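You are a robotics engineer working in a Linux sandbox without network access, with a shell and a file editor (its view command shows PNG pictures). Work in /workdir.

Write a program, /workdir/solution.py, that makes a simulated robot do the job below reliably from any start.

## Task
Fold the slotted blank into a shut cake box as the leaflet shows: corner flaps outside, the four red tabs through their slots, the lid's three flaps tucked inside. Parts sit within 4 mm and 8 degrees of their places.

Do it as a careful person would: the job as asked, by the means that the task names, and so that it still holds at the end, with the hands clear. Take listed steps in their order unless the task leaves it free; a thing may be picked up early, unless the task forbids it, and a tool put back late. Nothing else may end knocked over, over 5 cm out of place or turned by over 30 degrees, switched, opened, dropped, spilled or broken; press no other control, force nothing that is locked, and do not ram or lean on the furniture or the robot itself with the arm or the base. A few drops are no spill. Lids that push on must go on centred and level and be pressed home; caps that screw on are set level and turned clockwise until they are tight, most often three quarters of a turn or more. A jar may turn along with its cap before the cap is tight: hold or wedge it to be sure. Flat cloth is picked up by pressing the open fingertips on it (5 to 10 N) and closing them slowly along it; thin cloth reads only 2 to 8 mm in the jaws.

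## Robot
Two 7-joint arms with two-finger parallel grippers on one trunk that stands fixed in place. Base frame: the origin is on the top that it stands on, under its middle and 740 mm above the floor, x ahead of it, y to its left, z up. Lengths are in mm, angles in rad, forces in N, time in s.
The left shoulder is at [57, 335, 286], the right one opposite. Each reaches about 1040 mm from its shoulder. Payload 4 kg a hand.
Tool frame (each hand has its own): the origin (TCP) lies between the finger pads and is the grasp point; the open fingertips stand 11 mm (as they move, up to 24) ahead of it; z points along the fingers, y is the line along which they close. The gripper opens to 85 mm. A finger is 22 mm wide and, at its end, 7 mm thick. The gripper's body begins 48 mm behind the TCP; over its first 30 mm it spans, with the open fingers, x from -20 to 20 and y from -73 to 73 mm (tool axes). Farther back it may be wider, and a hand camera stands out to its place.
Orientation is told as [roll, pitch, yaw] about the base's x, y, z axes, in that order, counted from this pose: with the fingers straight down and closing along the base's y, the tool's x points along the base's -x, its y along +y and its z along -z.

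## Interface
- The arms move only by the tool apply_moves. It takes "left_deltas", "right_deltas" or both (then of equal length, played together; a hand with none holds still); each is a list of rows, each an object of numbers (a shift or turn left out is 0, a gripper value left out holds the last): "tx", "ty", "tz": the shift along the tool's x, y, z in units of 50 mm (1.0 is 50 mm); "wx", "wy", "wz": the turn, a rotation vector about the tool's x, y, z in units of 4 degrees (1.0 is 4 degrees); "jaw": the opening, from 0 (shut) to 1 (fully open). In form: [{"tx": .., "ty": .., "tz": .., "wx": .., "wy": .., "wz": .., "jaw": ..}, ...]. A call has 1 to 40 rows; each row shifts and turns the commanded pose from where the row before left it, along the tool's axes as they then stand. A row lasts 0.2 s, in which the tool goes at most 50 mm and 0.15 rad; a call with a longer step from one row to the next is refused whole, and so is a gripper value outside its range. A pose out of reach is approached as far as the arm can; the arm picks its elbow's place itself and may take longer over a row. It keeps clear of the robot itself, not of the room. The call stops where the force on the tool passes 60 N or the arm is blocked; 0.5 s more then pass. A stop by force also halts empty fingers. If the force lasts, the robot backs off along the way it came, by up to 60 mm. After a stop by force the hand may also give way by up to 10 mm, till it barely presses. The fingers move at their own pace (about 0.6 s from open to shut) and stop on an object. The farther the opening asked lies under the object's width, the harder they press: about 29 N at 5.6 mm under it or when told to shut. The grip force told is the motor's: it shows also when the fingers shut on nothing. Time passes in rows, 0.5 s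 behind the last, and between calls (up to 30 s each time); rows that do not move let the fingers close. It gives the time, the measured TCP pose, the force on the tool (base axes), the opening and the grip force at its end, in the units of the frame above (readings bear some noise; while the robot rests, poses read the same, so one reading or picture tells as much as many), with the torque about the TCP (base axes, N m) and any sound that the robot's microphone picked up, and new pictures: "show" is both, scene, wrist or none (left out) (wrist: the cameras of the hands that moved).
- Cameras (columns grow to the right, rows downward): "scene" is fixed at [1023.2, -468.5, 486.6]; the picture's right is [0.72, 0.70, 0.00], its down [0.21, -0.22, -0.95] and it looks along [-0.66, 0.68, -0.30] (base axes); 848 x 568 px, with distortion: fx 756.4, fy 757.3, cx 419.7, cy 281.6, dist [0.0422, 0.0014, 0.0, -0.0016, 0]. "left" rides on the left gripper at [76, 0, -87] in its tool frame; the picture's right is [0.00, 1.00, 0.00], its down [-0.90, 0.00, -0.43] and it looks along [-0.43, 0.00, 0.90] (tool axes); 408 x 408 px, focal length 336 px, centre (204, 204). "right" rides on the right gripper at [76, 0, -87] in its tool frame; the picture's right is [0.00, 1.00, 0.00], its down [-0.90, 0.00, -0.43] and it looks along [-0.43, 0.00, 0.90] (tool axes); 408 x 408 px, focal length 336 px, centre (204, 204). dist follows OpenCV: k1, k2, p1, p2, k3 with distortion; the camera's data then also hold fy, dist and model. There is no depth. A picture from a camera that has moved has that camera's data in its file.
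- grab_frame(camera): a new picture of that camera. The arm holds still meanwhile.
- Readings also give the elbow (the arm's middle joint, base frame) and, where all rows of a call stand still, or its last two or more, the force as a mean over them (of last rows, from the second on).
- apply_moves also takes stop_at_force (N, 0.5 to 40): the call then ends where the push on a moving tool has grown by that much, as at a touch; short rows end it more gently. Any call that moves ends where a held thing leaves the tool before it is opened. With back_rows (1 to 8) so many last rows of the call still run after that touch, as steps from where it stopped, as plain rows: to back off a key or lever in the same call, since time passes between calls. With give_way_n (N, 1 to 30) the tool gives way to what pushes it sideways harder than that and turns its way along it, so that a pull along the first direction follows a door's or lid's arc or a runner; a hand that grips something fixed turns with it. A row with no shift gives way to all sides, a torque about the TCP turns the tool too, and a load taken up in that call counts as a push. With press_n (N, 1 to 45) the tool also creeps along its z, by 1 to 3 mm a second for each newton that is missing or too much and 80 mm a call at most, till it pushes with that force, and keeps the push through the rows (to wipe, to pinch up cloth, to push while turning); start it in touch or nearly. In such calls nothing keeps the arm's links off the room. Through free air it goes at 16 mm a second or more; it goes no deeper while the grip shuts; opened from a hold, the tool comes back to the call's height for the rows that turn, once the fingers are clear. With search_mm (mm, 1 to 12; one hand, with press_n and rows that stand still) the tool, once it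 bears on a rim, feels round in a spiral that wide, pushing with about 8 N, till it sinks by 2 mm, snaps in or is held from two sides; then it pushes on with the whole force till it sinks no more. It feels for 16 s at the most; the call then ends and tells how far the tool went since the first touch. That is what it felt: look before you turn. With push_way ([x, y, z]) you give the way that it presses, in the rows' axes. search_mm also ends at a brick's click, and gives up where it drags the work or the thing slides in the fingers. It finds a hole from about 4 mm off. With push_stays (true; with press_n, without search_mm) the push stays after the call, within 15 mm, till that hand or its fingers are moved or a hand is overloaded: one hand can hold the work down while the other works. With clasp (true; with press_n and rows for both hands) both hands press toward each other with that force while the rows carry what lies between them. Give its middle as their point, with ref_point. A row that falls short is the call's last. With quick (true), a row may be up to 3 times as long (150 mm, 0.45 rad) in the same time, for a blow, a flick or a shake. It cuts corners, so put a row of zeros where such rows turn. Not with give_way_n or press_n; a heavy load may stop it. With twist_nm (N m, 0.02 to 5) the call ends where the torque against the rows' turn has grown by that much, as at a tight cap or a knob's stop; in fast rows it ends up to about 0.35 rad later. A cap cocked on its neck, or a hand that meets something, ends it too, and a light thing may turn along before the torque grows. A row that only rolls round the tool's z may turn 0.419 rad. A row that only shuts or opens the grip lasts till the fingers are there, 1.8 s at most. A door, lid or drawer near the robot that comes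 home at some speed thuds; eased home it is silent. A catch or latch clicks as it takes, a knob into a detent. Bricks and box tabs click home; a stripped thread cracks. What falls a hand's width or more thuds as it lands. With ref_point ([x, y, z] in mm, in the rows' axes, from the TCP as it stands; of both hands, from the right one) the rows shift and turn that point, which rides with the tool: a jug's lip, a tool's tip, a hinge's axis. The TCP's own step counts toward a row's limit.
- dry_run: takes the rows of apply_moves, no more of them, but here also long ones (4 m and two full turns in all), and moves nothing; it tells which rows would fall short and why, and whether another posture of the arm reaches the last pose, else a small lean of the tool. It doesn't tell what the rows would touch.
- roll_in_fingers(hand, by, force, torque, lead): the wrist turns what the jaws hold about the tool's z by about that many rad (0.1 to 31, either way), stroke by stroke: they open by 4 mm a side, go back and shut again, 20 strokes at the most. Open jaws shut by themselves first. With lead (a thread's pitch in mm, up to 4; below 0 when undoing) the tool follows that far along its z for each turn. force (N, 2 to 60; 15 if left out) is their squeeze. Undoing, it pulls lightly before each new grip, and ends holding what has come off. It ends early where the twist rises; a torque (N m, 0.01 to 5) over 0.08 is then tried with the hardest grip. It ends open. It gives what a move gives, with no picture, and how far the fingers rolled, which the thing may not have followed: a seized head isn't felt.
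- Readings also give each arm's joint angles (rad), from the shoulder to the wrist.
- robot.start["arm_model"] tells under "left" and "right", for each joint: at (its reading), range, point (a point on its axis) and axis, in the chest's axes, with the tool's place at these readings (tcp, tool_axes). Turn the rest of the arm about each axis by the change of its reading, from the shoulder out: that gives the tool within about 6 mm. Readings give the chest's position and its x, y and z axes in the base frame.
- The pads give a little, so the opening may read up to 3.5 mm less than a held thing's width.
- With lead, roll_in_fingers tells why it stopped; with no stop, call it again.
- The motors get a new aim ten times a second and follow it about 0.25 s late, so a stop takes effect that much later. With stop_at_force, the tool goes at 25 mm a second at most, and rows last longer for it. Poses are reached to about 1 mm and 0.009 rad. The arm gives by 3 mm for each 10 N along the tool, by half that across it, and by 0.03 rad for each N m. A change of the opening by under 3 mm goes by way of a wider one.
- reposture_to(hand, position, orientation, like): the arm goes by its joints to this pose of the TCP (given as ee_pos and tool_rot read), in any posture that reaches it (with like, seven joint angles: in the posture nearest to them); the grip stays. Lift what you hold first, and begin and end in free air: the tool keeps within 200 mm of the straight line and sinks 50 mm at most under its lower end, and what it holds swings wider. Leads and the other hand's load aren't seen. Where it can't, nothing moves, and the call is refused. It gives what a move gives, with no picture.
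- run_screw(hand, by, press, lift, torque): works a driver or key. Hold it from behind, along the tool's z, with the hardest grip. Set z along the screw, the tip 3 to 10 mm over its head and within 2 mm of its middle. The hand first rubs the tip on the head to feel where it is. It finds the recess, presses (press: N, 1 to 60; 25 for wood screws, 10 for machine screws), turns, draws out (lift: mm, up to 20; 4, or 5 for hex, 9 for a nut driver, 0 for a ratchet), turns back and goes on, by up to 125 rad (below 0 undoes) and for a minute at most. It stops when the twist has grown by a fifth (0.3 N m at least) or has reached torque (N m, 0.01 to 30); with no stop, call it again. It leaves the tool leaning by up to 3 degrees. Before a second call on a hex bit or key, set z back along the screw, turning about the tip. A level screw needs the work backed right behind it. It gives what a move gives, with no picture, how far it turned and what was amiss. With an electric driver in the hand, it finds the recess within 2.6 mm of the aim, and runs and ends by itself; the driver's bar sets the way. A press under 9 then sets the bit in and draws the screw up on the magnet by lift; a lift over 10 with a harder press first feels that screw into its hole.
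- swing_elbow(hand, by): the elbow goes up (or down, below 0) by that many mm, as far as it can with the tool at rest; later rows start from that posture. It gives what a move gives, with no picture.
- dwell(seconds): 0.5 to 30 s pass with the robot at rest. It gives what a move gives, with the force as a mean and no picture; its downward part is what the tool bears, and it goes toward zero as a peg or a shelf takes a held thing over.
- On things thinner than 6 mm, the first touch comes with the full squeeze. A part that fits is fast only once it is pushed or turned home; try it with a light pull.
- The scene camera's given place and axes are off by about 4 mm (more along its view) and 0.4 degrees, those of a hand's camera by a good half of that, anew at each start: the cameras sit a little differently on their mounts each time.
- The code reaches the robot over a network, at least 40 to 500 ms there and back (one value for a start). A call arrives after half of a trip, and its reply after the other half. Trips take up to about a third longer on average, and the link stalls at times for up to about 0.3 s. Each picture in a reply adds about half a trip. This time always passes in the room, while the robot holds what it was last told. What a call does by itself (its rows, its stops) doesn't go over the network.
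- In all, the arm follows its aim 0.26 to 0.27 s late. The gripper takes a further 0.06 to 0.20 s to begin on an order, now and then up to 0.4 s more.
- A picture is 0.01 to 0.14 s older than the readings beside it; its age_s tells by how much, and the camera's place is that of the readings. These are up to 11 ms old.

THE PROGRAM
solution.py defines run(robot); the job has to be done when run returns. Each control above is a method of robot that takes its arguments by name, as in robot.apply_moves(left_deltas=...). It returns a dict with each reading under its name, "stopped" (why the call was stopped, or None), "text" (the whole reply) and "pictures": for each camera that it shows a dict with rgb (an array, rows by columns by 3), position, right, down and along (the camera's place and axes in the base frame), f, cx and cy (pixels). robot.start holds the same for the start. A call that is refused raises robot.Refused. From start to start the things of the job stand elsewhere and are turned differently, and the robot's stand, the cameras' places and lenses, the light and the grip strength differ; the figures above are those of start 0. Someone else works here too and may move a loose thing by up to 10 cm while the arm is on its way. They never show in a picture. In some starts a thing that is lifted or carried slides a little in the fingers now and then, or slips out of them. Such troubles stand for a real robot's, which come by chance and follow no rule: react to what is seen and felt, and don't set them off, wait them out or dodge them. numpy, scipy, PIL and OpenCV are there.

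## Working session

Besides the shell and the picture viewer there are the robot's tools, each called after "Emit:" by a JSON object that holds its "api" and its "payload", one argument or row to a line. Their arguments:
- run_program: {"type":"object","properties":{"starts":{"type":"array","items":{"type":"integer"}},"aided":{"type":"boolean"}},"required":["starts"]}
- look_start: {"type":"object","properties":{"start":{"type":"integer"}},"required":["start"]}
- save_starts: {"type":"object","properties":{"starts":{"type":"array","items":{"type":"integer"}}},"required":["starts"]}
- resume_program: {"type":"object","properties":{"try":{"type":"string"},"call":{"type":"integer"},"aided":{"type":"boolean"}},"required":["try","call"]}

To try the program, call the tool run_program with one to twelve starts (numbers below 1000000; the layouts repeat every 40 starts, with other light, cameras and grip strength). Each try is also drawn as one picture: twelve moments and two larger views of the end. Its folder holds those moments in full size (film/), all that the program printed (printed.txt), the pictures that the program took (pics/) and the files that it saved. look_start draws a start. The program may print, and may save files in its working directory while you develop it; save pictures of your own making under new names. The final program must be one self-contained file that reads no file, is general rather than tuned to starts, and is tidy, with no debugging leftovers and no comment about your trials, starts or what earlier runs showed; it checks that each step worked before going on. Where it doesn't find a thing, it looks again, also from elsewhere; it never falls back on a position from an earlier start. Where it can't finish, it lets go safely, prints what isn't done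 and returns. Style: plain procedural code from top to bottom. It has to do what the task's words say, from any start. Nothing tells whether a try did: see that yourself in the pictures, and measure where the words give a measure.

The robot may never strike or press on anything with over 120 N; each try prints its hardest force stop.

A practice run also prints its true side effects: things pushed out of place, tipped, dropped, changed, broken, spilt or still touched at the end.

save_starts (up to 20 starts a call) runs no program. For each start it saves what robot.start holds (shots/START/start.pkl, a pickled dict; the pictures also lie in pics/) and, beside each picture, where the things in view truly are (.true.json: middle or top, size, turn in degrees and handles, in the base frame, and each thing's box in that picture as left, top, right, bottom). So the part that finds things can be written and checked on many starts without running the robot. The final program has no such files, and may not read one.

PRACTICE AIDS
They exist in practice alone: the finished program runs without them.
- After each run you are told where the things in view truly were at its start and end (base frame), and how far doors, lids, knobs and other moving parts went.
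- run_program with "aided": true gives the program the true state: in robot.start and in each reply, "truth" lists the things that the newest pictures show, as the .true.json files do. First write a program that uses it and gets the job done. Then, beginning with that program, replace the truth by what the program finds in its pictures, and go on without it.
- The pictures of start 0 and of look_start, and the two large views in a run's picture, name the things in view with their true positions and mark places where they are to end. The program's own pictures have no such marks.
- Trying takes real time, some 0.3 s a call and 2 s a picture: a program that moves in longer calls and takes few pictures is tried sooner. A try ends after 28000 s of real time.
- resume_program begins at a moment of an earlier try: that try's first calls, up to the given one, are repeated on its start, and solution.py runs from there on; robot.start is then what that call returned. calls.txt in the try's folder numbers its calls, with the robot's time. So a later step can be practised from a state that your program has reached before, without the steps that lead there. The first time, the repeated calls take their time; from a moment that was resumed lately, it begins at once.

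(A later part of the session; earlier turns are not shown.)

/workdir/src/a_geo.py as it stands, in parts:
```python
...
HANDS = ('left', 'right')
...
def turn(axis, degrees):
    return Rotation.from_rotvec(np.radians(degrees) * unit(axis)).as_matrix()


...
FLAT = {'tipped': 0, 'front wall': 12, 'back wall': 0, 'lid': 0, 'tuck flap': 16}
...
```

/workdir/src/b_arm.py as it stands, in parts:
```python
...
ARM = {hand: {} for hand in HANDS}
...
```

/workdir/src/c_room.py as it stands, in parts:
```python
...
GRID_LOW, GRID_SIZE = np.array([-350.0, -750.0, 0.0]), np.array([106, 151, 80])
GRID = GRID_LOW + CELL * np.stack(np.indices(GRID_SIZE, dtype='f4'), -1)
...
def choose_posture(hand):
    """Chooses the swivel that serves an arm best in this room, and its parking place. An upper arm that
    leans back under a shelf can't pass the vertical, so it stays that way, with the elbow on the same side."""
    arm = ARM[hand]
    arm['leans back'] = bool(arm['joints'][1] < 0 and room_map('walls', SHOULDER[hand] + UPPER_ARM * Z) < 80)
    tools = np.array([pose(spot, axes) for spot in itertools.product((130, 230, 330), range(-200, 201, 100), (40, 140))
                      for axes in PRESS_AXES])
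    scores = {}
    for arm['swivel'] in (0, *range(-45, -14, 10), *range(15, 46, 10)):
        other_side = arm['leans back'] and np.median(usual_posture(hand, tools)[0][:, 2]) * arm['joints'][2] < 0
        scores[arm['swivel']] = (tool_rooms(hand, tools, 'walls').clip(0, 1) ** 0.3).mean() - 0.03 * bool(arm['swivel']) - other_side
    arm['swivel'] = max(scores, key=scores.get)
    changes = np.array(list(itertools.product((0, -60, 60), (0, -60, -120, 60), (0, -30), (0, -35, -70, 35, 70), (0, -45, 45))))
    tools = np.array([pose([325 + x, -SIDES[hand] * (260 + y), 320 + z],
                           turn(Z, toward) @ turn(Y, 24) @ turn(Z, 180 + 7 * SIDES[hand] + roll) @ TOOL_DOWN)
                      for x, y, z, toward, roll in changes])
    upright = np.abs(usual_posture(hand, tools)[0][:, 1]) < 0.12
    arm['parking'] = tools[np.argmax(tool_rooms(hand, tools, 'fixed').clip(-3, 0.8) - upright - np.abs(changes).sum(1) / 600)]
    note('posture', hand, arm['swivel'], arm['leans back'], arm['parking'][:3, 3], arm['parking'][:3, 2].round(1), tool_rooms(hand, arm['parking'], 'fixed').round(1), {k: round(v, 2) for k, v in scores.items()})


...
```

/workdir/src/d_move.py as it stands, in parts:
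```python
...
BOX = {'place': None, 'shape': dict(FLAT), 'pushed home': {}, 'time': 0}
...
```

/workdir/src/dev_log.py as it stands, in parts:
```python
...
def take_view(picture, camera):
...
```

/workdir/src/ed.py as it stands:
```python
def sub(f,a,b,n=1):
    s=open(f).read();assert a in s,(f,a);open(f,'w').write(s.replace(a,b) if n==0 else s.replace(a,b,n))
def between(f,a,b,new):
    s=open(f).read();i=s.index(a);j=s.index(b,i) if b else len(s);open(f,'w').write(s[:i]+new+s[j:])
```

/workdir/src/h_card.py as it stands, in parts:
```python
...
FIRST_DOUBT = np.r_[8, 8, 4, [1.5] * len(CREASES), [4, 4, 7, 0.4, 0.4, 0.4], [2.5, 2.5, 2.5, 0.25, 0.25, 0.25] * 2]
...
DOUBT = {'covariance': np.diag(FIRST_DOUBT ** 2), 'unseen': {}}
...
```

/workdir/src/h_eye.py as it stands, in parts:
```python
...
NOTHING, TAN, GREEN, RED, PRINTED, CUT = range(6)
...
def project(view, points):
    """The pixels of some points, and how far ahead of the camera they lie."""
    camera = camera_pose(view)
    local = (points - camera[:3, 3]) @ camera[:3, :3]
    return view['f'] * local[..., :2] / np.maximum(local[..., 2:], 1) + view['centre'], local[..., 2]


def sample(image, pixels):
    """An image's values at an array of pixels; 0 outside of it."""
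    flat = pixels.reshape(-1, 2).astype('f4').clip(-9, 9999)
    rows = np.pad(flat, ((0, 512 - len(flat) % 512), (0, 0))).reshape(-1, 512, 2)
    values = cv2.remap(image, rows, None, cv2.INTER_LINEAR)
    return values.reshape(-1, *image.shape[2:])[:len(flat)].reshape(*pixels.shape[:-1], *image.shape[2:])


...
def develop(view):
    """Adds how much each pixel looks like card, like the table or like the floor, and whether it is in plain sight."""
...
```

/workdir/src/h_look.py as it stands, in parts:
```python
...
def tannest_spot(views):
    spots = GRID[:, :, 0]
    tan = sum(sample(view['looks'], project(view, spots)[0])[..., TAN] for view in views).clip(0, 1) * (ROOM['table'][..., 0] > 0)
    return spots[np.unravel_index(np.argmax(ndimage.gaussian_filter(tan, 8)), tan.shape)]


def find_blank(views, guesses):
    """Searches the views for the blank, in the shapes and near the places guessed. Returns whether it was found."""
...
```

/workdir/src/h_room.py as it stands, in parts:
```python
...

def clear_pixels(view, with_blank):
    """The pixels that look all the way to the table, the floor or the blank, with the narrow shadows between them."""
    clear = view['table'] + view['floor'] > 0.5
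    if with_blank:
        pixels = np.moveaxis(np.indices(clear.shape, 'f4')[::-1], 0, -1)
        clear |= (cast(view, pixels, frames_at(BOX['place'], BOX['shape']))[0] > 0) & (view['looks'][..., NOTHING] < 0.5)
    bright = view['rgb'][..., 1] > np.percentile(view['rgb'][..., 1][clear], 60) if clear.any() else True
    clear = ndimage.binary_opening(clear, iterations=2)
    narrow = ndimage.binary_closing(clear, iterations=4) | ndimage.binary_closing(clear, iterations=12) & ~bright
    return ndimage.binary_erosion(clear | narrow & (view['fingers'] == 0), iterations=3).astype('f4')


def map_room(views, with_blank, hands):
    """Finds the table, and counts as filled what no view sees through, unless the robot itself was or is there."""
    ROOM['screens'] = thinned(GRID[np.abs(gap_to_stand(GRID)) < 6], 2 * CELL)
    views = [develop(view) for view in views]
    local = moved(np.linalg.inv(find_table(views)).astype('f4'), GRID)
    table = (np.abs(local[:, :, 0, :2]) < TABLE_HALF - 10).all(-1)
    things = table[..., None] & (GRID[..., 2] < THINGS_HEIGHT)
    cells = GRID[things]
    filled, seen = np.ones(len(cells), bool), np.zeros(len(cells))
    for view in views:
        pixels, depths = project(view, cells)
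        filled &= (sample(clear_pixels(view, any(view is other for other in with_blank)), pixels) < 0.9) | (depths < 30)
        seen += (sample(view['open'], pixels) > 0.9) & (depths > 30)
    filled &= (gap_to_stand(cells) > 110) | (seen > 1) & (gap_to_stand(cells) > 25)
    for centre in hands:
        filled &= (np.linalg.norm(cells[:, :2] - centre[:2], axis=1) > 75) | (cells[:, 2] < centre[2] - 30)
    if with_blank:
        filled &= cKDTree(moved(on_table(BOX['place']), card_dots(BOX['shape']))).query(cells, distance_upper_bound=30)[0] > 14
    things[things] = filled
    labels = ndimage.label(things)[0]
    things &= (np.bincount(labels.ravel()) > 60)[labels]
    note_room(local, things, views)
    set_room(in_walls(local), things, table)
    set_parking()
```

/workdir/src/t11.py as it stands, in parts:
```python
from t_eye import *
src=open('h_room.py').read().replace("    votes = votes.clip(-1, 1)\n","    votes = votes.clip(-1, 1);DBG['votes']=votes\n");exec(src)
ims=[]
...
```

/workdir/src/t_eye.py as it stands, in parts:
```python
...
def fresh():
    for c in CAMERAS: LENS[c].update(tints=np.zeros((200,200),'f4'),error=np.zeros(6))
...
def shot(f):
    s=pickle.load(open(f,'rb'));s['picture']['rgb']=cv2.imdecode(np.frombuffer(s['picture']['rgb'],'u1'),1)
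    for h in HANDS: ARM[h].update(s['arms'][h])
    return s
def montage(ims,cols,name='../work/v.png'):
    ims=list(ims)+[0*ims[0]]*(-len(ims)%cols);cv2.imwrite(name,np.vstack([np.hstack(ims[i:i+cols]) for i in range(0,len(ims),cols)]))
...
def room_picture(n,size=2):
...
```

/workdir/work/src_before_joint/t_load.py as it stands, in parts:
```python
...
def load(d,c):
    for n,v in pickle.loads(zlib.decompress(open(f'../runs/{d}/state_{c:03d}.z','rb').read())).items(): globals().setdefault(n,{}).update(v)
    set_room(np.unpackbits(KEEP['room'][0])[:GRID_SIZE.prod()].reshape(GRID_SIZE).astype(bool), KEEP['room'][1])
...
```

Emit:
{"api": "run_program", "payload": {
  "starts": [0,1,9,28],
  "aided": true
}}

```text
start 0: the program ran to its end; ended at 123 s after 21 calls; force stops 0; side effects: none; picture: runs/035_start0/film.png
truly, at the start (base frame, mm): sturdy cake box middle [117.0, 182.0, 1.0], turned -19.0 degrees; sturdy cake box right wall middle [213.0, 148.0, 9.0], turned to 14.0 degrees (shut 90.0, open 0.0); sturdy cake box front right corner flap middle [167.0, 67.0, 10.0], turned to 10.0 degrees (shut 90.0, open 0.0); sturdy cake box back right corner flap middle [227.0, 242.0, 3.0], turned to 10.0 degrees (shut 90.0, open 0.0); sturdy cake box tuck flap middle [201.0, 425.0, 4.0], turned to 16.0 degrees (shut 90.0, open 0.0); sturdy cake box right dust flap middle [261.0, 331.0, 6.0], turned to 14.0 degrees (shut 90.0, open 0.0); sturdy cake box front wall middle [86.0, 94.0, 8.0], turned to 12.0 degrees (shut 90.0, open 0.0)
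truly, at the end (base frame, mm): sturdy cake box middle [117.0, 182.0, 1.0], turned -19.0 degrees; sturdy cake box back right tab middle [243.0, 223.0, 8.0], turned to 16.0 degrees (shut 84.0, open 0.0); sturdy cake box right dust flap middle [261.0, 331.0, 6.0], turned to 14.0 degrees (shut 90.0, open 0.0); sturdy cake box back right corner flap middle [227.0, 242.0, 3.0], turned to 10.0 degrees (shut 90.0, open 0.0); sturdy cake box right wall middle [213.0, 148.0, 9.0], turned to 14.0 degrees (shut 90.0, open 0.0); sturdy cake box lid middle [178.0, 360.0, 1.0], turned to -0.0 degrees (shut 90.0, open 0.0); sturdy cake box back wall middle [148.0, 271.0, 1.0], turned to -0.0 degrees (shut 90.0, open 0.0); sturdy cake box tuck flap middle [201.0, 425.0, 4.0], turned to 16.0 degrees (shut 90.0, open 0.0); sturdy cake box front right tab middle [191.0, 73.0, 12.0], turned to 16.0 degrees (shut 84.0, open 0.0); sturdy cake box front right corner flap middle [167.0, 67.0, 10.0], turned to 10.0 degrees (shut 90.0, open 0.0); sturdy cake box left dust flap middle [96.0, 388.0, 6.0], turned to 14.0 degrees (shut 90.0, open 0.0); sturdy cake box back left corner flap middle [67.0, 298.0, 3.0], turned to 10.0 degrees (shut 90.0, open 0.0); sturdy cake box front wall middle [86.0, 94.0, 8.0], turned to 12.0 degrees (shut 90.0, open 0.0); sturdy cake box left wall middle [20.0, 215.0, 9.0], turned to 14.0 degrees (shut 90.0, open 0.0)
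truly, parts that move: sturdy cake box right wall turns from 90 (shut) to 0 (open) degrees: 14 at the start, 14 to 14 on the way, 14 at the end; sturdy cake box front right corner flap turns from 90 (shut) to 0 (open) degrees: 10 at the start, 10 to 10 on the way, 10 at the end; sturdy cake box back right corner flap turns from 90 (shut) to 0 (open) degrees: 10 at the start, 10 to 10 on the way, 10 at the end; sturdy cake box tuck flap turns from 90 (shut) to 0 (open) degrees: 16 at the start, 16 to 16 on the way, 16 at the end; sturdy cake box right dust flap turns from 90 (shut) to 0 (open) degrees: 14 at the start, 14 to 14 on the way, 14 at the end; sturdy cake box front wall turns from 90 (shut) to 0 (open) degrees: 12 at the start, 12 to 12 on the way, 12 at the end; sturdy cake box lid turns from 90 (shut) to 0 (open) degrees: -0 at the start, -0 to -0 on the way, -0 at the end; sturdy cake box back wall turns from 90 (shut) to 0 (open) degrees: -0 at the start, -0 to -0 on the way, -0 at the end
The box is folded and shut.
 21   93 end t0 fw12 bw0 l0 tf15 lw14 ldf14 flcf11 flt16 blcf10 blt16 rw14 rdf14 frcf11 frt16 brcf10 brt16

start 1: the program ran to its end; ended at 192 s after 40 calls; force stops 0; side effects: none; picture: runs/035_start1/film.png
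truly, at the start (base frame, mm): sturdy cake box middle [237.0, -346.0, 1.0], turned -128.0 degrees; green staff t-shirt middle [399.0, 176.0, 44.0], its own corners (two of the hem, then the upper outer ends) [[338.0, 104.0, 4.0], [393.0, 197.0, 2.0], [433.0, 28.0, 12.0], [308.0, 170.0, 1.0]], the middle of its top edge [500.0, 232.0, 5.0], 12% lying open; sturdy cake box tuck flap middle [439.0, -506.0, 4.0], turned to 16.0 degrees (shut 90.0, open 0.0); sturdy cake box lid middle [385.0, -463.0, 1.0], turned to -0.0 degrees (shut 90.0, open 0.0); sturdy cake box right dust flap middle [331.0, -531.0, 6.0], turned to 14.0 degrees (shut 90.0, open 0.0); sturdy cake box left dust flap middle [439.0, -395.0, 6.0], turned to 14.0 degrees (shut 90.0, open 0.0); sturdy cake box back wall middle [312.0, -405.0, 1.0], turned to -0.0 degrees (shut 90.0, open 0.0); sturdy cake box back right corner flap middle [258.0, -470.0, 3.0], turned to 10.0 degrees (shut 90.0, open 0.0); sturdy cake box back right tab middle [235.0, -479.0, 8.0], turned to 16.0 degrees (shut 84.0, open 0.0); sturdy cake box back left corner flap middle [363.0, -337.0, 3.0], turned to 10.0 degrees (shut 90.0, open 0.0); sturdy cake box back left tab middle [366.0, -313.0, 8.0], turned to 16.0 degrees (shut 84.0, open 0.0); sturdy cake box right wall middle [174.0, -426.0, 9.0], turned to 14.0 degrees (shut 90.0, open 0.0); cake box leaflet middle [625.0, -225.0, 133.0], turned -44.0 degrees; sturdy cake box left wall middle [301.0, -266.0, 9.0], turned to 14.0 degrees (shut 90.0, open 0.0)
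truly, at the end (base frame, mm): sturdy cake box middle [237.0, -346.0, 1.0], turned -128.0 degrees; sturdy cake box left wall middle [301.0, -266.0, 9.0], turned to 14.0 degrees (shut 90.0, open 0.0); green staff t-shirt middle [399.0, 176.0, 44.0], its own corners (two of the hem, then the upper outer ends) [[338.0, 104.0, 4.0], [393.0, 197.0, 2.0], [433.0, 28.0, 12.0], [308.0, 170.0, 1.0]], the middle of its top edge [500.0, 232.0, 5.0], 12% lying open; sturdy cake box back left tab middle [366.0, -313.0, 8.0], turned to 16.0 degrees (shut 84.0, open 0.0); sturdy cake box front left tab middle [241.0, -215.0, 12.0], turned to 16.0 degrees (shut 84.0, open 0.0); sturdy cake box back left corner flap middle [363.0, -337.0, 3.0], turned to 10.0 degrees (shut 90.0, open 0.0); sturdy cake box front left corner flap middle [218.0, -222.0, 10.0], turned to 10.0 degrees (shut 90.0, open 0.0); sturdy cake box back wall middle [312.0, -405.0, 1.0], turned to -0.0 degrees (shut 90.0, open 0.0); sturdy cake box front wall middle [164.0, -288.0, 8.0], turned to 12.0 degrees (shut 90.0, open 0.0); sturdy cake box left dust flap middle [439.0, -395.0, 6.0], turned to 14.0 degrees (shut 90.0, open 0.0); cake box leaflet middle [625.0, -225.0, 133.0], turned -44.0 degrees; sturdy cake box lid middle [385.0, -463.0, 1.0], turned to -0.0 degrees (shut 90.0, open 0.0); sturdy cake box right wall middle [174.0, -426.0, 9.0], turned to 14.0 degrees (shut 90.0, open 0.0); sturdy cake box back right corner flap middle [258.0, -470.0, 3.0], turned to 10.0 degrees (shut 90.0, open 0.0); sturdy cake box front right corner flap middle [113.0, -355.0, 10.0], turned to 10.0 degrees (shut 90.0, open 0.0); sturdy cake box back right tab middle [235.0, -479.0, 8.0], turned to 16.0 degrees (shut 84.0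, open 0.0)
truly, parts that move: sturdy cake box tuck flap turns from 90 (shut) to 0 (open) degrees: 16 at the start, 16 to 16 on the way, 16 at the end; sturdy cake box lid turns from 90 (shut) to 0 (open) degrees: -0 at the start, -0 to -0 on the way, -0 at the end; sturdy cake box right dust flap turns from 90 (shut) to 0 (open) degrees: 14 at the start, 14 to 14 on the way, 14 at the end; sturdy cake box left dust flap turns from 90 (shut) to 0 (open) degrees: 14 at the start, 14 to 14 on the way, 14 at the end; sturdy cake box back wall turns from 90 (shut) to 0 (open) degrees: -0 at the start, -0 to -0 on the way, -0 at the end; sturdy cake box back right corner flap turns from 90 (shut) to 0 (open) degrees: 10 at the start, 10 to 10 on the way, 10 at the end; sturdy cake box back right tab turns from 84 (shut) to 0 (open) degrees: 16 at the start, 16 to 16 on the way, 16 at the end; sturdy cake box back left corner flap turns from 90 (shut) to 0 (open) degrees: 10 at the start, 10 to 10 on the way, 10 at the end
The box is folded and shut.
 40  191 end t0 fw12 bw0 l0 tf16 lw14 ldf15 flcf10 flt16 blcf9 blt16 rw14 rdf15 frcf12 frt16 brcf11 brt16

start 9: the program ran to its end; ended at 28 s after 6 calls; force stops 0; side effects: none; picture: runs/035_start9/film.png
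truly, at the start (base frame, mm): sturdy cake box middle [184.0, -228.0, 1.0], turned 172.0 degrees; green staff t-shirt middle [328.0, 247.0, 44.0], its own corners (two of the hem, then the upper outer ends) [[268.0, 175.0, 4.0], [322.0, 268.0, 2.0], [363.0, 99.0, 12.0], [237.0, 240.0, 1.0]], the middle of its top edge [429.0, 302.0, 5.0], 12% lying open; sturdy cake box left dust flap middle [242.0, -427.0, 6.0], turned to 14.0 degrees (shut 90.0, open 0.0); sturdy cake box back left tab middle [277.0, -323.0, 8.0], turned to 16.0 degrees (shut 84.0, open 0.0); sturdy cake box back left corner flap middle [254.0, -332.0, 3.0], turned to 10.0 degrees (shut 90.0, open 0.0); cake box leaflet middle [549.0, -169.0, 133.0], turned -37.0 degrees; sturdy cake box left wall middle [285.0, -243.0, 9.0], turned to 14.0 degrees (shut 90.0, open 0.0); sturdy cake box tuck flap middle [146.0, -483.0, 4.0], turned to 16.0 degrees (shut 90.0, open 0.0); sturdy cake box lid middle [156.0, -414.0, 1.0], turned to -0.0 degrees (shut 90.0, open 0.0); sturdy cake box back wall middle [170.0, -321.0, 1.0], turned to -0.0 degrees (shut 90.0, open 0.0); sturdy cake box front left tab middle [300.0, -166.0, 12.0], turned to 16.0 degrees (shut 84.0, open 0.0)
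truly, at the end (base frame, mm): sturdy cake box middle [184.0, -228.0, 1.0], turned 172.0 degrees; green staff t-shirt middle [328.0, 247.0, 44.0], its own corners (two of the hem, then the upper outer ends) [[268.0, 175.0, 4.0], [322.0, 268.0, 2.0], [363.0, 99.0, 12.0], [237.0, 240.0, 1.0]], the middle of its top edge [429.0, 302.0, 5.0], 12% lying open; sturdy cake box left wall middle [285.0, -243.0, 9.0], turned to 14.0 degrees (shut 90.0, open 0.0); sturdy cake box back left tab middle [277.0, -323.0, 8.0], turned to 16.0 degrees (shut 84.0, open 0.0); sturdy cake box front left tab middle [300.0, -166.0, 12.0], turned to 16.0 degrees (shut 84.0, open 0.0); sturdy cake box front left corner flap middle [281.0, -149.0, 10.0], turned to 10.0 degrees (shut 90.0, open 0.0); sturdy cake box back left corner flap middle [254.0, -332.0, 3.0], turned to 10.0 degrees (shut 90.0, open 0.0); cake box leaflet middle [549.0, -169.0, 133.0], turned -37.0 degrees; sturdy cake box front wall middle [198.0, -135.0, 8.0], turned to 12.0 degrees (shut 90.0, open 0.0); sturdy cake box back wall middle [170.0, -321.0, 1.0], turned to -0.0 degrees (shut 90.0, open 0.0); sturdy cake box left dust flap middle [242.0, -427.0, 6.0], turned to 14.0 degrees (shut 90.0, open 0.0); sturdy cake box lid middle [156.0, -414.0, 1.0], turned to -0.0 degrees (shut 90.0, open 0.0); sturdy cake box right wall middle [83.0, -213.0, 9.0], turned to 14.0 degrees (shut 90.0, open 0.0); sturdy cake box front right corner flap middle [114.0, -124.0, 10.0], turned to 10.0 degrees (shut 90.0, open 0.0); sturdy cake box back right corner flap middle [87.0, -308.0, 3.0], turned to 10.0 degrees (shut 90.0, open 0.0); sturdy cake box front right tab middle [91.0, -135.0, 12.0], turned to 16.0 degrees (shut 84.0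, open 0.0)
truly, parts that move: sturdy cake box left dust flap turns from 90 (shut) to 0 (open) degrees: 14 at the start, 14 to 14 on the way, 14 at the end; sturdy cake box back left tab turns from 84 (shut) to 0 (open) degrees: 16 at the start, 16 to 16 on the way, 16 at the end; sturdy cake box back left corner flap turns from 90 (shut) to 0 (open) degrees: 10 at the start, 10 to 10 on the way, 10 at the end; sturdy cake box left wall turns from 90 (shut) to 0 (open) degrees: 14 at the start, 14 to 14 on the way, 14 at the end; sturdy cake box tuck flap turns from 90 (shut) to 0 (open) degrees: 16 at the start, 16 to 16 on the way, 16 at the end; sturdy cake box lid turns from 90 (shut) to 0 (open) degrees: -0 at the start, -0 to -0 on the way, -0 at the end; sturdy cake box back wall turns from 90 (shut) to 0 (open) degrees: -0 at the start, -0 to -0 on the way, -0 at the end; sturdy cake box front left tab turns from 84 (shut) to 0 (open) degrees: 16 at the start, 16 to 16 on the way, 16 at the end
Not done: no clear way for the left arm

start 28: the program ran to its end; ended at 233 s after 62 calls; force stops 0; side effects: none; picture: runs/035_start28/film.png
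truly, at the start (base frame, mm): sturdy cake box middle [8.0, -147.0, 1.0], turned -29.0 degrees; cake box leaflet middle [302.0, -343.0, 133.0], turned -91.0 degrees; green staff t-shirt middle [457.0, 93.0, 44.0], its own corners (two of the hem, then the upper outer ends) [[363.0, 85.0, 4.0], [467.0, 112.0, 2.0], [376.0, -36.0, 12.0], [388.0, 152.0, 1.0]], the middle of its top edge [567.0, 61.0, 5.0], 12% lying open; sturdy cake box right dust flap middle [175.0, -25.0, 6.0], turned to 14.0 degrees (shut 90.0, open 0.0)
truly, at the end (base frame, mm): sturdy cake box middle [8.0, -147.0, 1.0], turned -29.0 degrees; cake box leaflet middle [302.0, -343.0, 133.0], turned -91.0 degrees; green staff t-shirt middle [457.0, 93.0, 44.0], its own corners (two of the hem, then the upper outer ends) [[363.0, 85.0, 4.0], [467.0, 112.0, 2.0], [376.0, -36.0, 12.0], [388.0, 152.0, 1.0]], the middle of its top edge [567.0, 61.0, 5.0], 12% lying open; sturdy cake box back right tab middle [139.0, -128.0, 8.0], turned to 16.0 degrees (shut 84.0, open 0.0); sturdy cake box right wall middle [97.0, -197.0, 9.0], turned to 14.0 degrees (shut 90.0, open 0.0); sturdy cake box back right corner flap middle [127.0, -107.0, 3.0], turned to 10.0 degrees (shut 90.0, open 0.0); sturdy cake box front right tab middle [62.0, -267.0, 12.0], turned to 16.0 degrees (shut 84.0, open 0.0); sturdy cake box tuck flap middle [133.0, 78.0, 4.0], turned to 16.0 degrees (shut 90.0, open 0.0); sturdy cake box right dust flap middle [175.0, -25.0, 6.0], turned to 14.0 degrees (shut 90.0, open 0.0); sturdy cake box front right corner flap middle [37.0, -268.0, 10.0], turned to 10.0 degrees (shut 90.0, open 0.0)
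truly, parts that move: sturdy cake box right dust flap turns from 90 (shut) to 0 (open) degrees: 14 at the start, 14 to 14 on the way, 14 at the end; sturdy cake box tuck flap turns from 90 (shut) to 0 (open) degrees: 16 at the start, 16 to 16 on the way, 16 at the end; sturdy cake box back right tab turns from 84 (shut) to 0 (open) degrees: 16 at the start, 16 to 16 on the way, 16 at the end; sturdy cake box right wall turns from 90 (shut) to 0 (open) degrees: 14 at the start, 14 to 14 on the way, 14 at the end; sturdy cake box back right corner flap turns from 90 (shut) to 0 (open) degrees: 10 at the start, 10 to 10 on the way, 10 at the end; sturdy cake box front right tab turns from 84 (shut) to 0 (open) degrees: 16 at the start, 16 to 16 on the way, 16 at the end; sturdy cake box front right corner flap turns from 90 (shut) to 0 (open) degrees: 10 at the start, 10 to 10 on the way, 10 at the end; sturdy cake box lid turns from 90 (shut) to 0 (open) degrees: -0 at the start, -0 to -0 on the way, -0 at the end
The box is folded and shut.
 62  232 end t0 fw12 bw0 l0 tf16 lw14 ldf15 flcf10 flt16 blcf10 blt16 rw14 rdf15 frcf11 frt16 brcf11 brt15
```

```bash
cd /workdir/runs; for s in 0 1 9 28; do echo "== $s"; cut -c1-220 035_start$s/log.txt; done; cd ../src; python - <<'E'
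import cv2,numpy as np,glob
ims=[cv2.imread(sorted(glob.glob(f'../runs/035_start{s}/map*.png'))[-1]) for s in (0,1,9,28)]
cv2.imwrite('../work/v.png',np.vstack([np.hstack(ims[:2]),np.hstack(ims[2:])]))
E
```

```text
== 0
  0    0 room 3 views, origin in table frame [-152.  -88.    0.] yaw -89
  0    0 posture left 0 False [325. 260. 320.] [-0.4  0.  -0.9] 0.9 {0: np.float64(0.68), -45: np.float64(0.51), -35: np.float64(0.58), -25: np.float64(0.62), -15: np.float64(0.64), 15: np.float64(0.66), 25: np.float64(0
  0    0 posture right 0 False [ 325. -260.  320.] [-0.4  0.  -0.9] 1.2 {0: np.float64(0.68), -45: np.float64(0.65), -35: np.float64(0.65), -25: np.float64(0.65), -15: np.float64(0.66), 15: np.float64(0.64), 25: np.float
 20   93       candidate [117. 182. 341.] 0 765
 20   93       candidate [150. 336. 170.] 0 -225
 20   93       candidate [151. 307. 155.] 0 -231
 20   93     see <genexpr> scene ok 195/213 clash 0.02 shift [-4.4  4.6  0.6] err [-3.3  2.8 -0.2] 
 20   93     see <genexpr> left ok 185/185 clash 0.01 shift [ 2.5 -1.4 -0.1] err [-0.8  1.4 -0.3] 
 20   93     see <genexpr> left ok 287/314 clash 0.01 shift [-0.  -2.2  0.1] err [-0.8 -0.7 -0.3] 
 20   93     see <genexpr> left ok 112/128 clash 0.00 shift [0.8 1.2 0.3] err [-0.1  0.5  0. ] 
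 20   93 room 12 views, origin in table frame [-168.  -72.    0.] yaw -90
 20   93 posture left 0 False [325. 260. 320.] [-0.4  0.  -0.9] 0.8 {0: np.float64(0.68), -45: np.float64(0.51), -35: np.float64(0.58), -25: np.float64(0.62), -15: np.float64(0.64), 15: np.float64(0.66), 25: np.float64(0
 20   93 posture right 0 False [ 325. -260.  320.] [-0.4  0.  -0.9] 0.8 {0: np.float64(0.68), -45: np.float64(0.65), -35: np.float64(0.65), -25: np.float64(0.65), -15: np.float64(0.66), 15: np.float64(0.64), 25: np.float
 20   93 STATE [117. 182. 341.] t0 fw12 bw0 l0 tf16 lw14 ldf14 flcf10 flt16 blcf10 blt16 rw14 rdf14 frcf10 frt16 brcf10 brt16 real 108
 20   93  TRUE [117. 182. -19.  -0.] fw12 bw-0 l-0 tf16 lw14 ldf14 flcf10 flt16 blcf10 rw14 rdf14 frcf10 frt16 brcf10 brt16
 21   93     see take_stock scene ok 352/382 clash 0.02 shift [0.5 0.1 0.1] err [0.4 0.5 0.1] 
 21   93 STATE [117. 182. 341.] t0 fw12 bw0 l0 tf15 lw14 ldf14 flcf11 flt16 blcf10 blt16 rw14 rdf14 frcf11 frt16 brcf10 brt16 real 120
 21   93  TRUE [117. 182. -19.  -0.] fw12 bw-0 l-0 tf16 lw14 ldf14 flcf10 flt16 blcf10 rw14 rdf14 frcf10 frt16 brcf10 brt16
 21   93 end t0 fw12 bw0 l0 tf15 lw14 ldf14 flcf11 flt16 blcf10 blt16 rw14 rdf14 frcf11 frt16 brcf10 brt16
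== 1
  0    0 room 3 views, origin in table frame [-288. -168.    0.] yaw 46
  0    0 posture left -25 True [265. 260. 320.] [-0.1  0.4 -0.9] 0.8 {0: np.float64(0.0), -45: np.float64(0.5), -35: np.float64(0.57), -25: np.float64(0.57), -15: np.float64(0.31), 15: np.float64(-0.75), 25: np.float64(-
  0    0 posture right 0 False [ 325. -260.  320.] [-0.4  0.  -0.9] 0.8 {0: np.float64(0.68), -45: np.float64(0.64), -35: np.float64(0.64), -25: np.float64(0.65), -15: np.float64(0.65), 15: np.float64(0.64), 25: np.float
 12   66       leg left off 0.14 [ 0.01 -0.04  0.14 -0.02 -0.07  0.01  0.11] None
 25  117       candidate [ 237. -346.  231.] 0 573
 25  117       candidate [ 339. -441.   38.] 0 -178
 25  117       candidate [ 283. -461.   14.] 0 -189
 25  117     see <genexpr> scene ok 199/211 clash 0.05 shift [ 4.1 -0.4 -2.3] err [ 0.8  2.6 -0.1] 
 25  117     see <genexpr> right ok 129/149 clash 0.01 shift [-0.8 -4.4  0. ] err [-0.1 -1.8 -0.1] 
 25  117     see <genexpr> right ok 99/112 clash 0.00 shift [-0.1  1.8 -0.2] err [-0.2  0.1 -0.3] 
 25  117     see <genexpr> right ok 172/197 clash 0.01 shift [-0.4  0.1 -0.1] err [-0.6  0.1 -0.3] 
 25  117 room 12 views, origin in table frame [-296. -160.    0.] yaw 46
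 25  117 posture left -25 True [265. 260. 320.] [-0.1  0.4 -0.9] 0.8 {0: np.float64(0.0), -45: np.float64(0.5), -35: np.float64(0.57), -25: np.float64(0.57), -15: np.float64(0.31), 15: np.float64(-0.76), 25: np.float64(-
 25  117 posture right 0 False [ 325. -260.  320.] [-0.4  0.  -0.9] 1.8 {0: np.float64(0.68), -45: np.float64(0.64), -35: np.float64(0.64), -25: np.float64(0.65), -15: np.float64(0.65), 15: np.float64(0.64), 25: np.float
 25  117 STATE [ 237. -346.  231.] t0 fw12 bw0 l0 tf16 lw14 ldf15 flcf10 flt16 blcf10 blt16 rw15 rdf14 frcf11 frt16 brcf11 brt16 real 119
 25  117  TRUE [ 237. -346. -128.   -0.] fw12 bw-0 l-0 tf16 lw14 ldf14 flcf10 flt16 blcf10 blt16 rw14 rdf14 frcf10 frt16 brcf10 brt16
 28  153     see calibrate left ok 186/242 clash 0.00 shift [0.1 0.  0.1] err [-0.5  0.1 -0.2] 
 30  158     see calibrate left ok 185/239 clash 0.01 shift [0.1 0.1 0. ] err [-0.4  0.2 -0.2] 
 35  175     see calibrate right ok 217/273 clash 0.00 shift [ 0.3 -0.3  0.1] err [-0.1 -0.1 -0.1] 
 38  188     see calibrate right ok 176/233 clash 0.00 shift [ 0.1 -0.1  0. ] err [-0.  -0.2 -0.1] 
 40  191     see take_stock scene ok 288/301 clash 0.05 shift [-0.1 -0.  -0.1] err [-0.1 -0.2 -0.2] 
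 40  191 STATE [ 237. -346.  232.] t0 fw12 bw0 l0 tf16 lw14 ldf15 flcf10 flt16 blcf9 blt16 rw14 rdf15 frcf12 frt16 brcf11 brt16 real 163
 40  191  TRUE [ 237. -346. -128.   -0.] fw12 bw-0 l-0 tf16 lw14 ldf14 flcf10 flt16 blcf10 blt16 rw14 rdf14 frcf10 frt16 brcf10 brt16
 40  191 end t0 fw12 bw0 l0 tf16 lw14 ldf15 flcf10 flt16 blcf9 blt16 rw14 rdf15 frcf12 frt16 brcf11 brt16
== 9
  0    0 room 3 views, origin in table frame [-192. -136.    0.] yaw 45
  0    0 posture left 35 True [325. 260. 320.] [-0.1  0.4 -0.9] 0.5 {0: np.float64(-1.0), -45: np.float64(-0.51), -35: np.float64(-0.44), -25: np.float64(-0.44), -15: np.float64(-0.72), 15: np.float64(0.24), 25: np.float
  0    0 posture right 0 False [ 325. -260.  320.] [-0.4  0.  -0.9] 0.8 {0: np.float64(0.67), -45: np.float64(0.64), -35: np.float64(0.64), -25: np.float64(0.64), -15: np.float64(0.65), 15: np.float64(0.64), 25: np.float
== 28
  0    0 room 3 views, origin in table frame [ -48. -208.    0.] yaw 90
  0    0 posture left 0 False [325. 260. 320.] [-0.4  0.  -0.9] 0.8 {0: np.float64(0.68), -45: np.float64(0.51), -35: np.float64(0.58), -25: np.float64(0.62), -15: np.float64(0.64), 15: np.float64(0.65), 25: np.float64(0
  0    0 posture right 0 False [ 325. -260.  320.] [-0.4  0.  -0.9] 0.8 {0: np.float64(0.68), -45: np.float64(0.65), -35: np.float64(0.65), -25: np.float64(0.65), -15: np.float64(0.65), 15: np.float64(0.64), 25: np.float
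 27   96       candidate [   8. -147.  331.] 0 649
 27   96       candidate [  10. -162.   -8.] 0 -199
 27   96       candidate [ 64. -28. 164.] 0 -159
 27   96     see <genexpr> scene ok 243/254 clash 0.01 shift [1.  0.3 0.5] err [ 0.2 -5.8 -0.5] 
 27   96     see <genexpr> right ok 184/188 clash 0.01 shift [-2.2  3.   0.4] err [-1.9 -2.8 -0.1] 
 27   96     see <genexpr> right ok 107/108 clash 0.01 shift [2.4 2.3 0. ] err [ 0.4 -0.6 -0. ] 
 27   96     see <genexpr> right ok 130/154 clash 0.05 shift [-0.2  0.4 -0.1] err [ 0.2 -0.2 -0.1] 
 27   96 room 12 views, origin in table frame [ -48. -208.    0.] yaw 90
 27   96 posture left 0 False [325. 260. 320.] [-0.4  0.  -0.9] 0.8 {0: np.float64(0.68), -45: np.float64(0.51), -35: np.float64(0.58), -25: np.float64(0.62), -15: np.float64(0.64), 15: np.float64(0.65), 25: np.float64(0
 27   96 posture right 0 False [ 325. -260.  320.] [-0.4  0.  -0.9] 0.8 {0: np.float64(0.68), -45: np.float64(0.65), -35: np.float64(0.65), -25: np.float64(0.65), -15: np.float64(0.65), 15: np.float64(0.64), 25: np.float
 27   96 STATE [   8. -147.  331.] t0 fw12 bw0 l0 tf16 lw13 ldf14 flcf10 flt16 blcf10 blt16 rw14 rdf15 frcf9 frt16 brcf11 brt16 real 113
 27   96  TRUE [   8. -147.  -29.   -0.] fw12 bw-0 l-0 tf16 lw14 ldf14 blcf10 blt16 rw14 rdf14 frcf10 frt16 brcf10 brt16
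 30  133     see calibrate left ok 210/218 clash 0.01 shift [ 0.  0. -0.] err [ 0.3 -0.3 -0.1] 
 33  149     see calibrate left ok 131/131 clash 0.00 shift [-0.1  0.1 -0. ] err [ 0.2 -0.2 -0.2] 
 36  161     see calibrate left ok 213/220 clash 0.01 shift [-0.1 -0.2  0.1] err [ 0.1 -0.5 -0.1] 
 39  169     see calibrate left ok 189/193 clash 0.01 shift [-0.   0.1 -0. ] err [ 0.  -0.3 -0.2] 
 44  187     see calibrate right ok 222/235 clash 0.01 shift [-0.  0. -0.] err [ 0.  -0.3 -0.2] 
 45  193       leg right off 0.18 [-0.18  0.01 -0.18 -0.01  0.01  0.   -0.01] None
 48  198     see calibrate right ok 148/160 clash 0.02 shift [-0.1 -0.   0. ] err [-0.1 -0.2 -0.2] 
 52  206     see calibrate right ok 222/228 clash 0.01 shift [ 0.1 -0.   0.1] err [ 0.  -0.3 -0.1] 
 52  206       route right 6 5
 58  221     see calibrate right ok 144/145 clash 0.01 shift [ 0.1  0.1 -0. ] err [ 0.  -0.1 -0.2] 
 60  228       leg right off 0.10 [ 0.09 -0.    0.1   0.   -0.   -0.    0.01] None
 62  232     see take_stock scene ok 307/323 clash 0.01 shift [ 0.1 -0.  -0. ] err [ 0.1 -0.  -0.2] 
 62  232 STATE [   8. -147.  331.] t0 fw12 bw0 l0 tf16 lw14 ldf15 flcf10 flt16 blcf10 blt16 rw14 rdf15 frcf11 frt16 brcf11 brt15 real 202
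 62  232  TRUE [   8. -147.  -29.   -0.] fw12 bw-0 l-0 tf16 lw14 ldf14 flcf10 flt16 blcf10 blt16 rw14 rdf14 frcf10 frt16 brcf10 brt16
 62  232 end t0 fw12 bw0 l0 tf16 lw14 ldf15 flcf10 flt16 blcf10 blt16 rw14 rdf15 frcf11 frt16 brcf11 brt15
```

View /workdir/work/v.png

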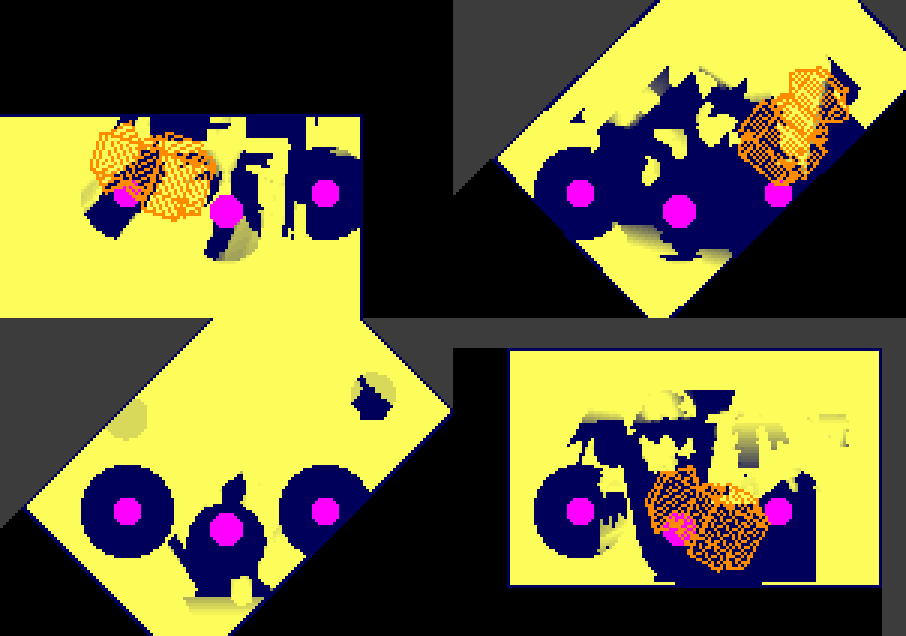

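```bash
cd /workdir/src; python - <<'E'
from ed import *
sub('h_room.py',"""    things[things] = filled
""","""    things[things] = filled
    things = np.logical_and.accumulate(things, axis=2)
""")
sub('c_room.py',", {k: round(v, 2) for k, v in scores.items()})",")")
E
cat > t13.py <<'E'
from t_eye import *
import t_eye
t_eye.note=lambda *a,**k:0
ims=[]
for d in sys.argv[1:]:
    fs=sorted(glob.glob(f'../runs/{d}/shot_*.pkl'),key=lambda f:(f.split('shot_')[1][:3],'scene' not in f));fresh();V=[];BOX.update(place=None,shape=dict(FLAT));DOUBT.update(covariance=np.diag(FIRST_DOUBT**2),unseen={})
    for f in fs[:12]:
        s=shot(f);V.append(take_view(s['picture'],s['camera']))
        if len(V)==3: hands=[ARM[h]['measured'][:3,3] for h in HANDS];map_room(V,[],hands)
        elif len(V)>3: develop(V[-1])
    fr=V[-1:]+V[3:-1];fr=[develop(v) for v in fr]
    best = sorted(fr, key=lambda view: -(view['camera'] == 'scene') - view['looks'][..., TAN].mean())[:4];find_blank(best,[(tannest_spot(fr),BOX['shape'])])
    map_room(V[:3]+fr,fr,hands);n=int(d.split('start')[1]);ims.append(room_picture(n,3))
    pickle.dump([(v['rgb'],clear_pixels(v,True)) for v in fr],open('../work/clear%d.pkl'%n,'wb'))
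montage(ims,3)
E
python t13.py 035_start{0,1,28}
```

```text
(no output)
```

View /workdir/work/v.png

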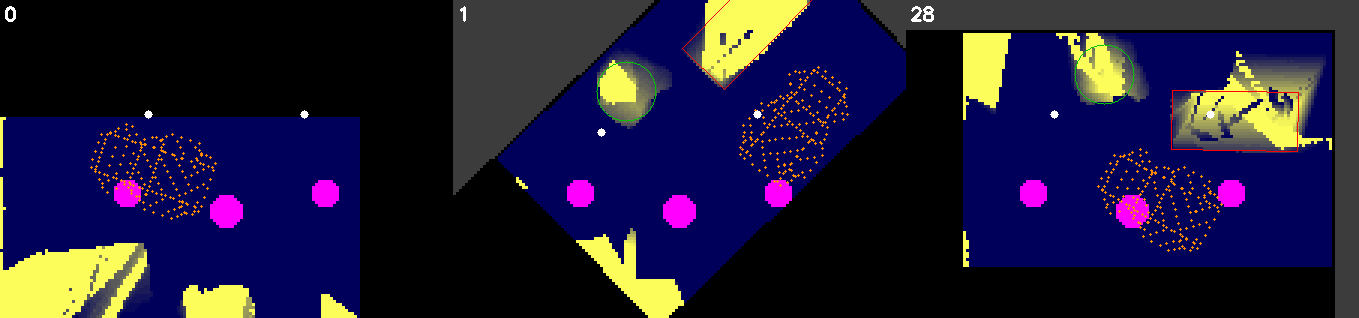

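```bash
cd /workdir/src; python - <<'E'
from ed import *
sub('h_room.py',"""    things = np.logical_and.accumulate(things, axis=2)
""","""    # Things stand on the table, and overhang only steeply.
    for level in range(1, GRID_SIZE[2]):
        things[..., level] &= ndimage.maximum_filter(things[..., level - 1], 1 + 2 * (level % 2))
""")
E
python t13.py 035_start{0,1,28}; python - <<'E'
import pickle,cv2,numpy as np
rows=[]
for n in (1,28):
    r=[]
    for rgb,c in pickle.load(open(f'../work/clear{n}.pkl','rb')):
        im=rgb[...,::-1].copy();im[...,0]=np.where(c>0,255,im[...,0]);r.append(cv2.resize(im.astype('u1'),(272,272),interpolation=cv2.INTER_AREA))
    r.append(0*r[0]);rows+=[np.hstack(r[:5]),np.hstack(r[5:10])]
a=np.vstack(rows);b=cv2.imread('../work/v.png');cv2.imwrite('../work/v.png',np.vstack([np.pad(b,((0,0),(0,1),(0,0))),a]))
E
```

```text
(no output)
```

View /workdir/work/v.png

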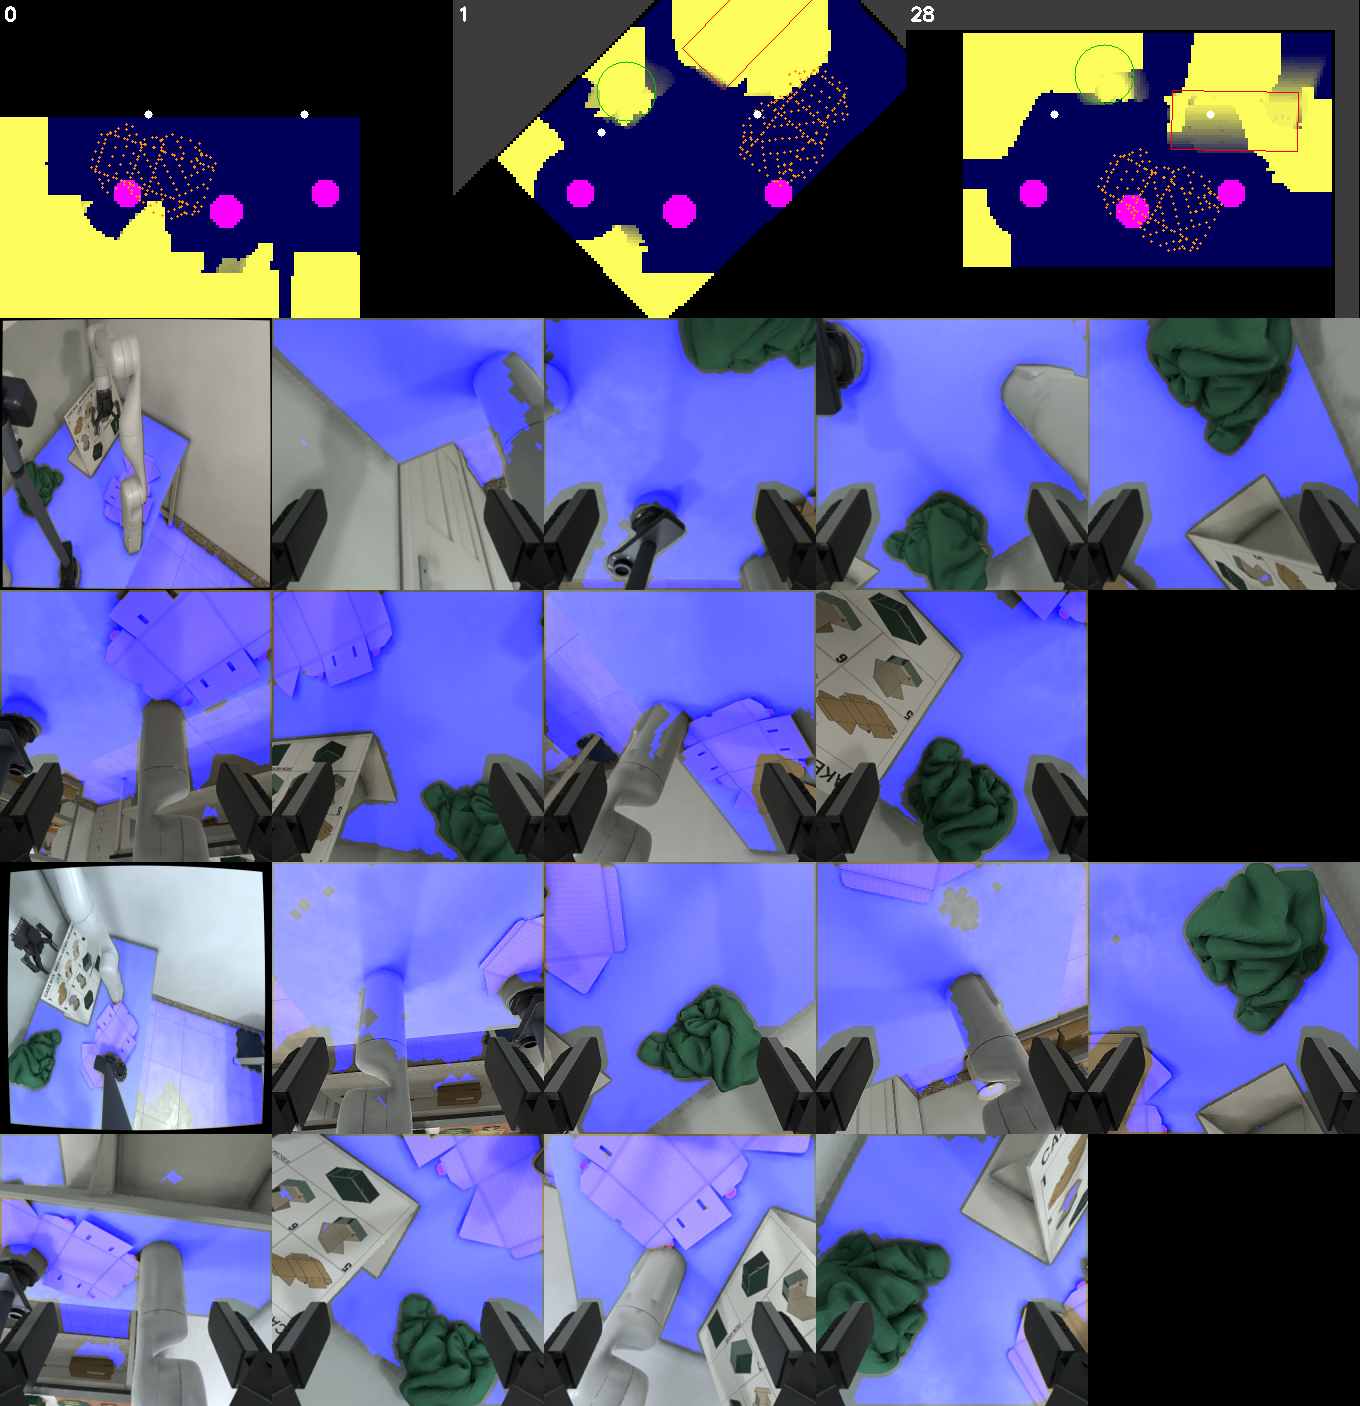

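```bash
cd /workdir/src; python - <<'E'
from ed import *
sub('h_room.py',"""    # Things stand on the table, and overhang only steeply.
    for level in range(1, GRID_SIZE[2]):
        things[..., level] &= ndimage.maximum_filter(things[..., level - 1], 1 + 2 * (level % 2))
    labels = ndimage.label(things)[0]
    things &= (np.bincount(labels.ravel()) > 60)[labels]
""","""    things = large_parts(np.logical_and.accumulate(things, axis=2), 60)
""")
sub('h_room.py',"    clear = ndimage.binary_opening(clear, iterations=2)\n","    clear = large_parts(ndimage.binary_opening(clear, iterations=2), 2500)\n")
sub('h_room.py',"def clear_pixels(","""def large_parts(region, size):
    labels = ndimage.label(region)[0]
    return region & (np.bincount(labels.ravel()) > size)[labels]


def clear_pixels(""")
sub('h_room.py',"counts as filled what no view sees through, unless the robot itself was or is there.","counts as filled what stands on it and no view sees through, unless the robot is there.")
sub('t13.py',"    pickle.dump(","""    L=things(n%40).get('cake box leaflet')
    if L:
        loc=(GRID-[*L['centre'][:2],0])@turn(Z,L['yaw']);core=(np.abs(loc[...,0])<195)&(loc[...,2]<(85-np.abs(loc[...,1]))*2.7);cells=GRID[core];print(n,'kept',DBG['things'][core].mean(),[int((sample(clear_pixels(v,k>2),project(v,cells)[0])>.9)[project(v,cells)[1]>30].sum()) for k,v in enumerate(V[:3]+fr)])
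    pickle.dump(""")
E
python t13.py 035_start{0,1,28}
```

```text
1 kept 0.9971070395371263 [0, 0, 0, 3, 0, 0, 0, 0, 0, 18, 0, 0]
28 kept 0.9605991943605237 [0, 0, 0, 0, 0, 5, 0, 0, 255, 3, 0, 0]
```

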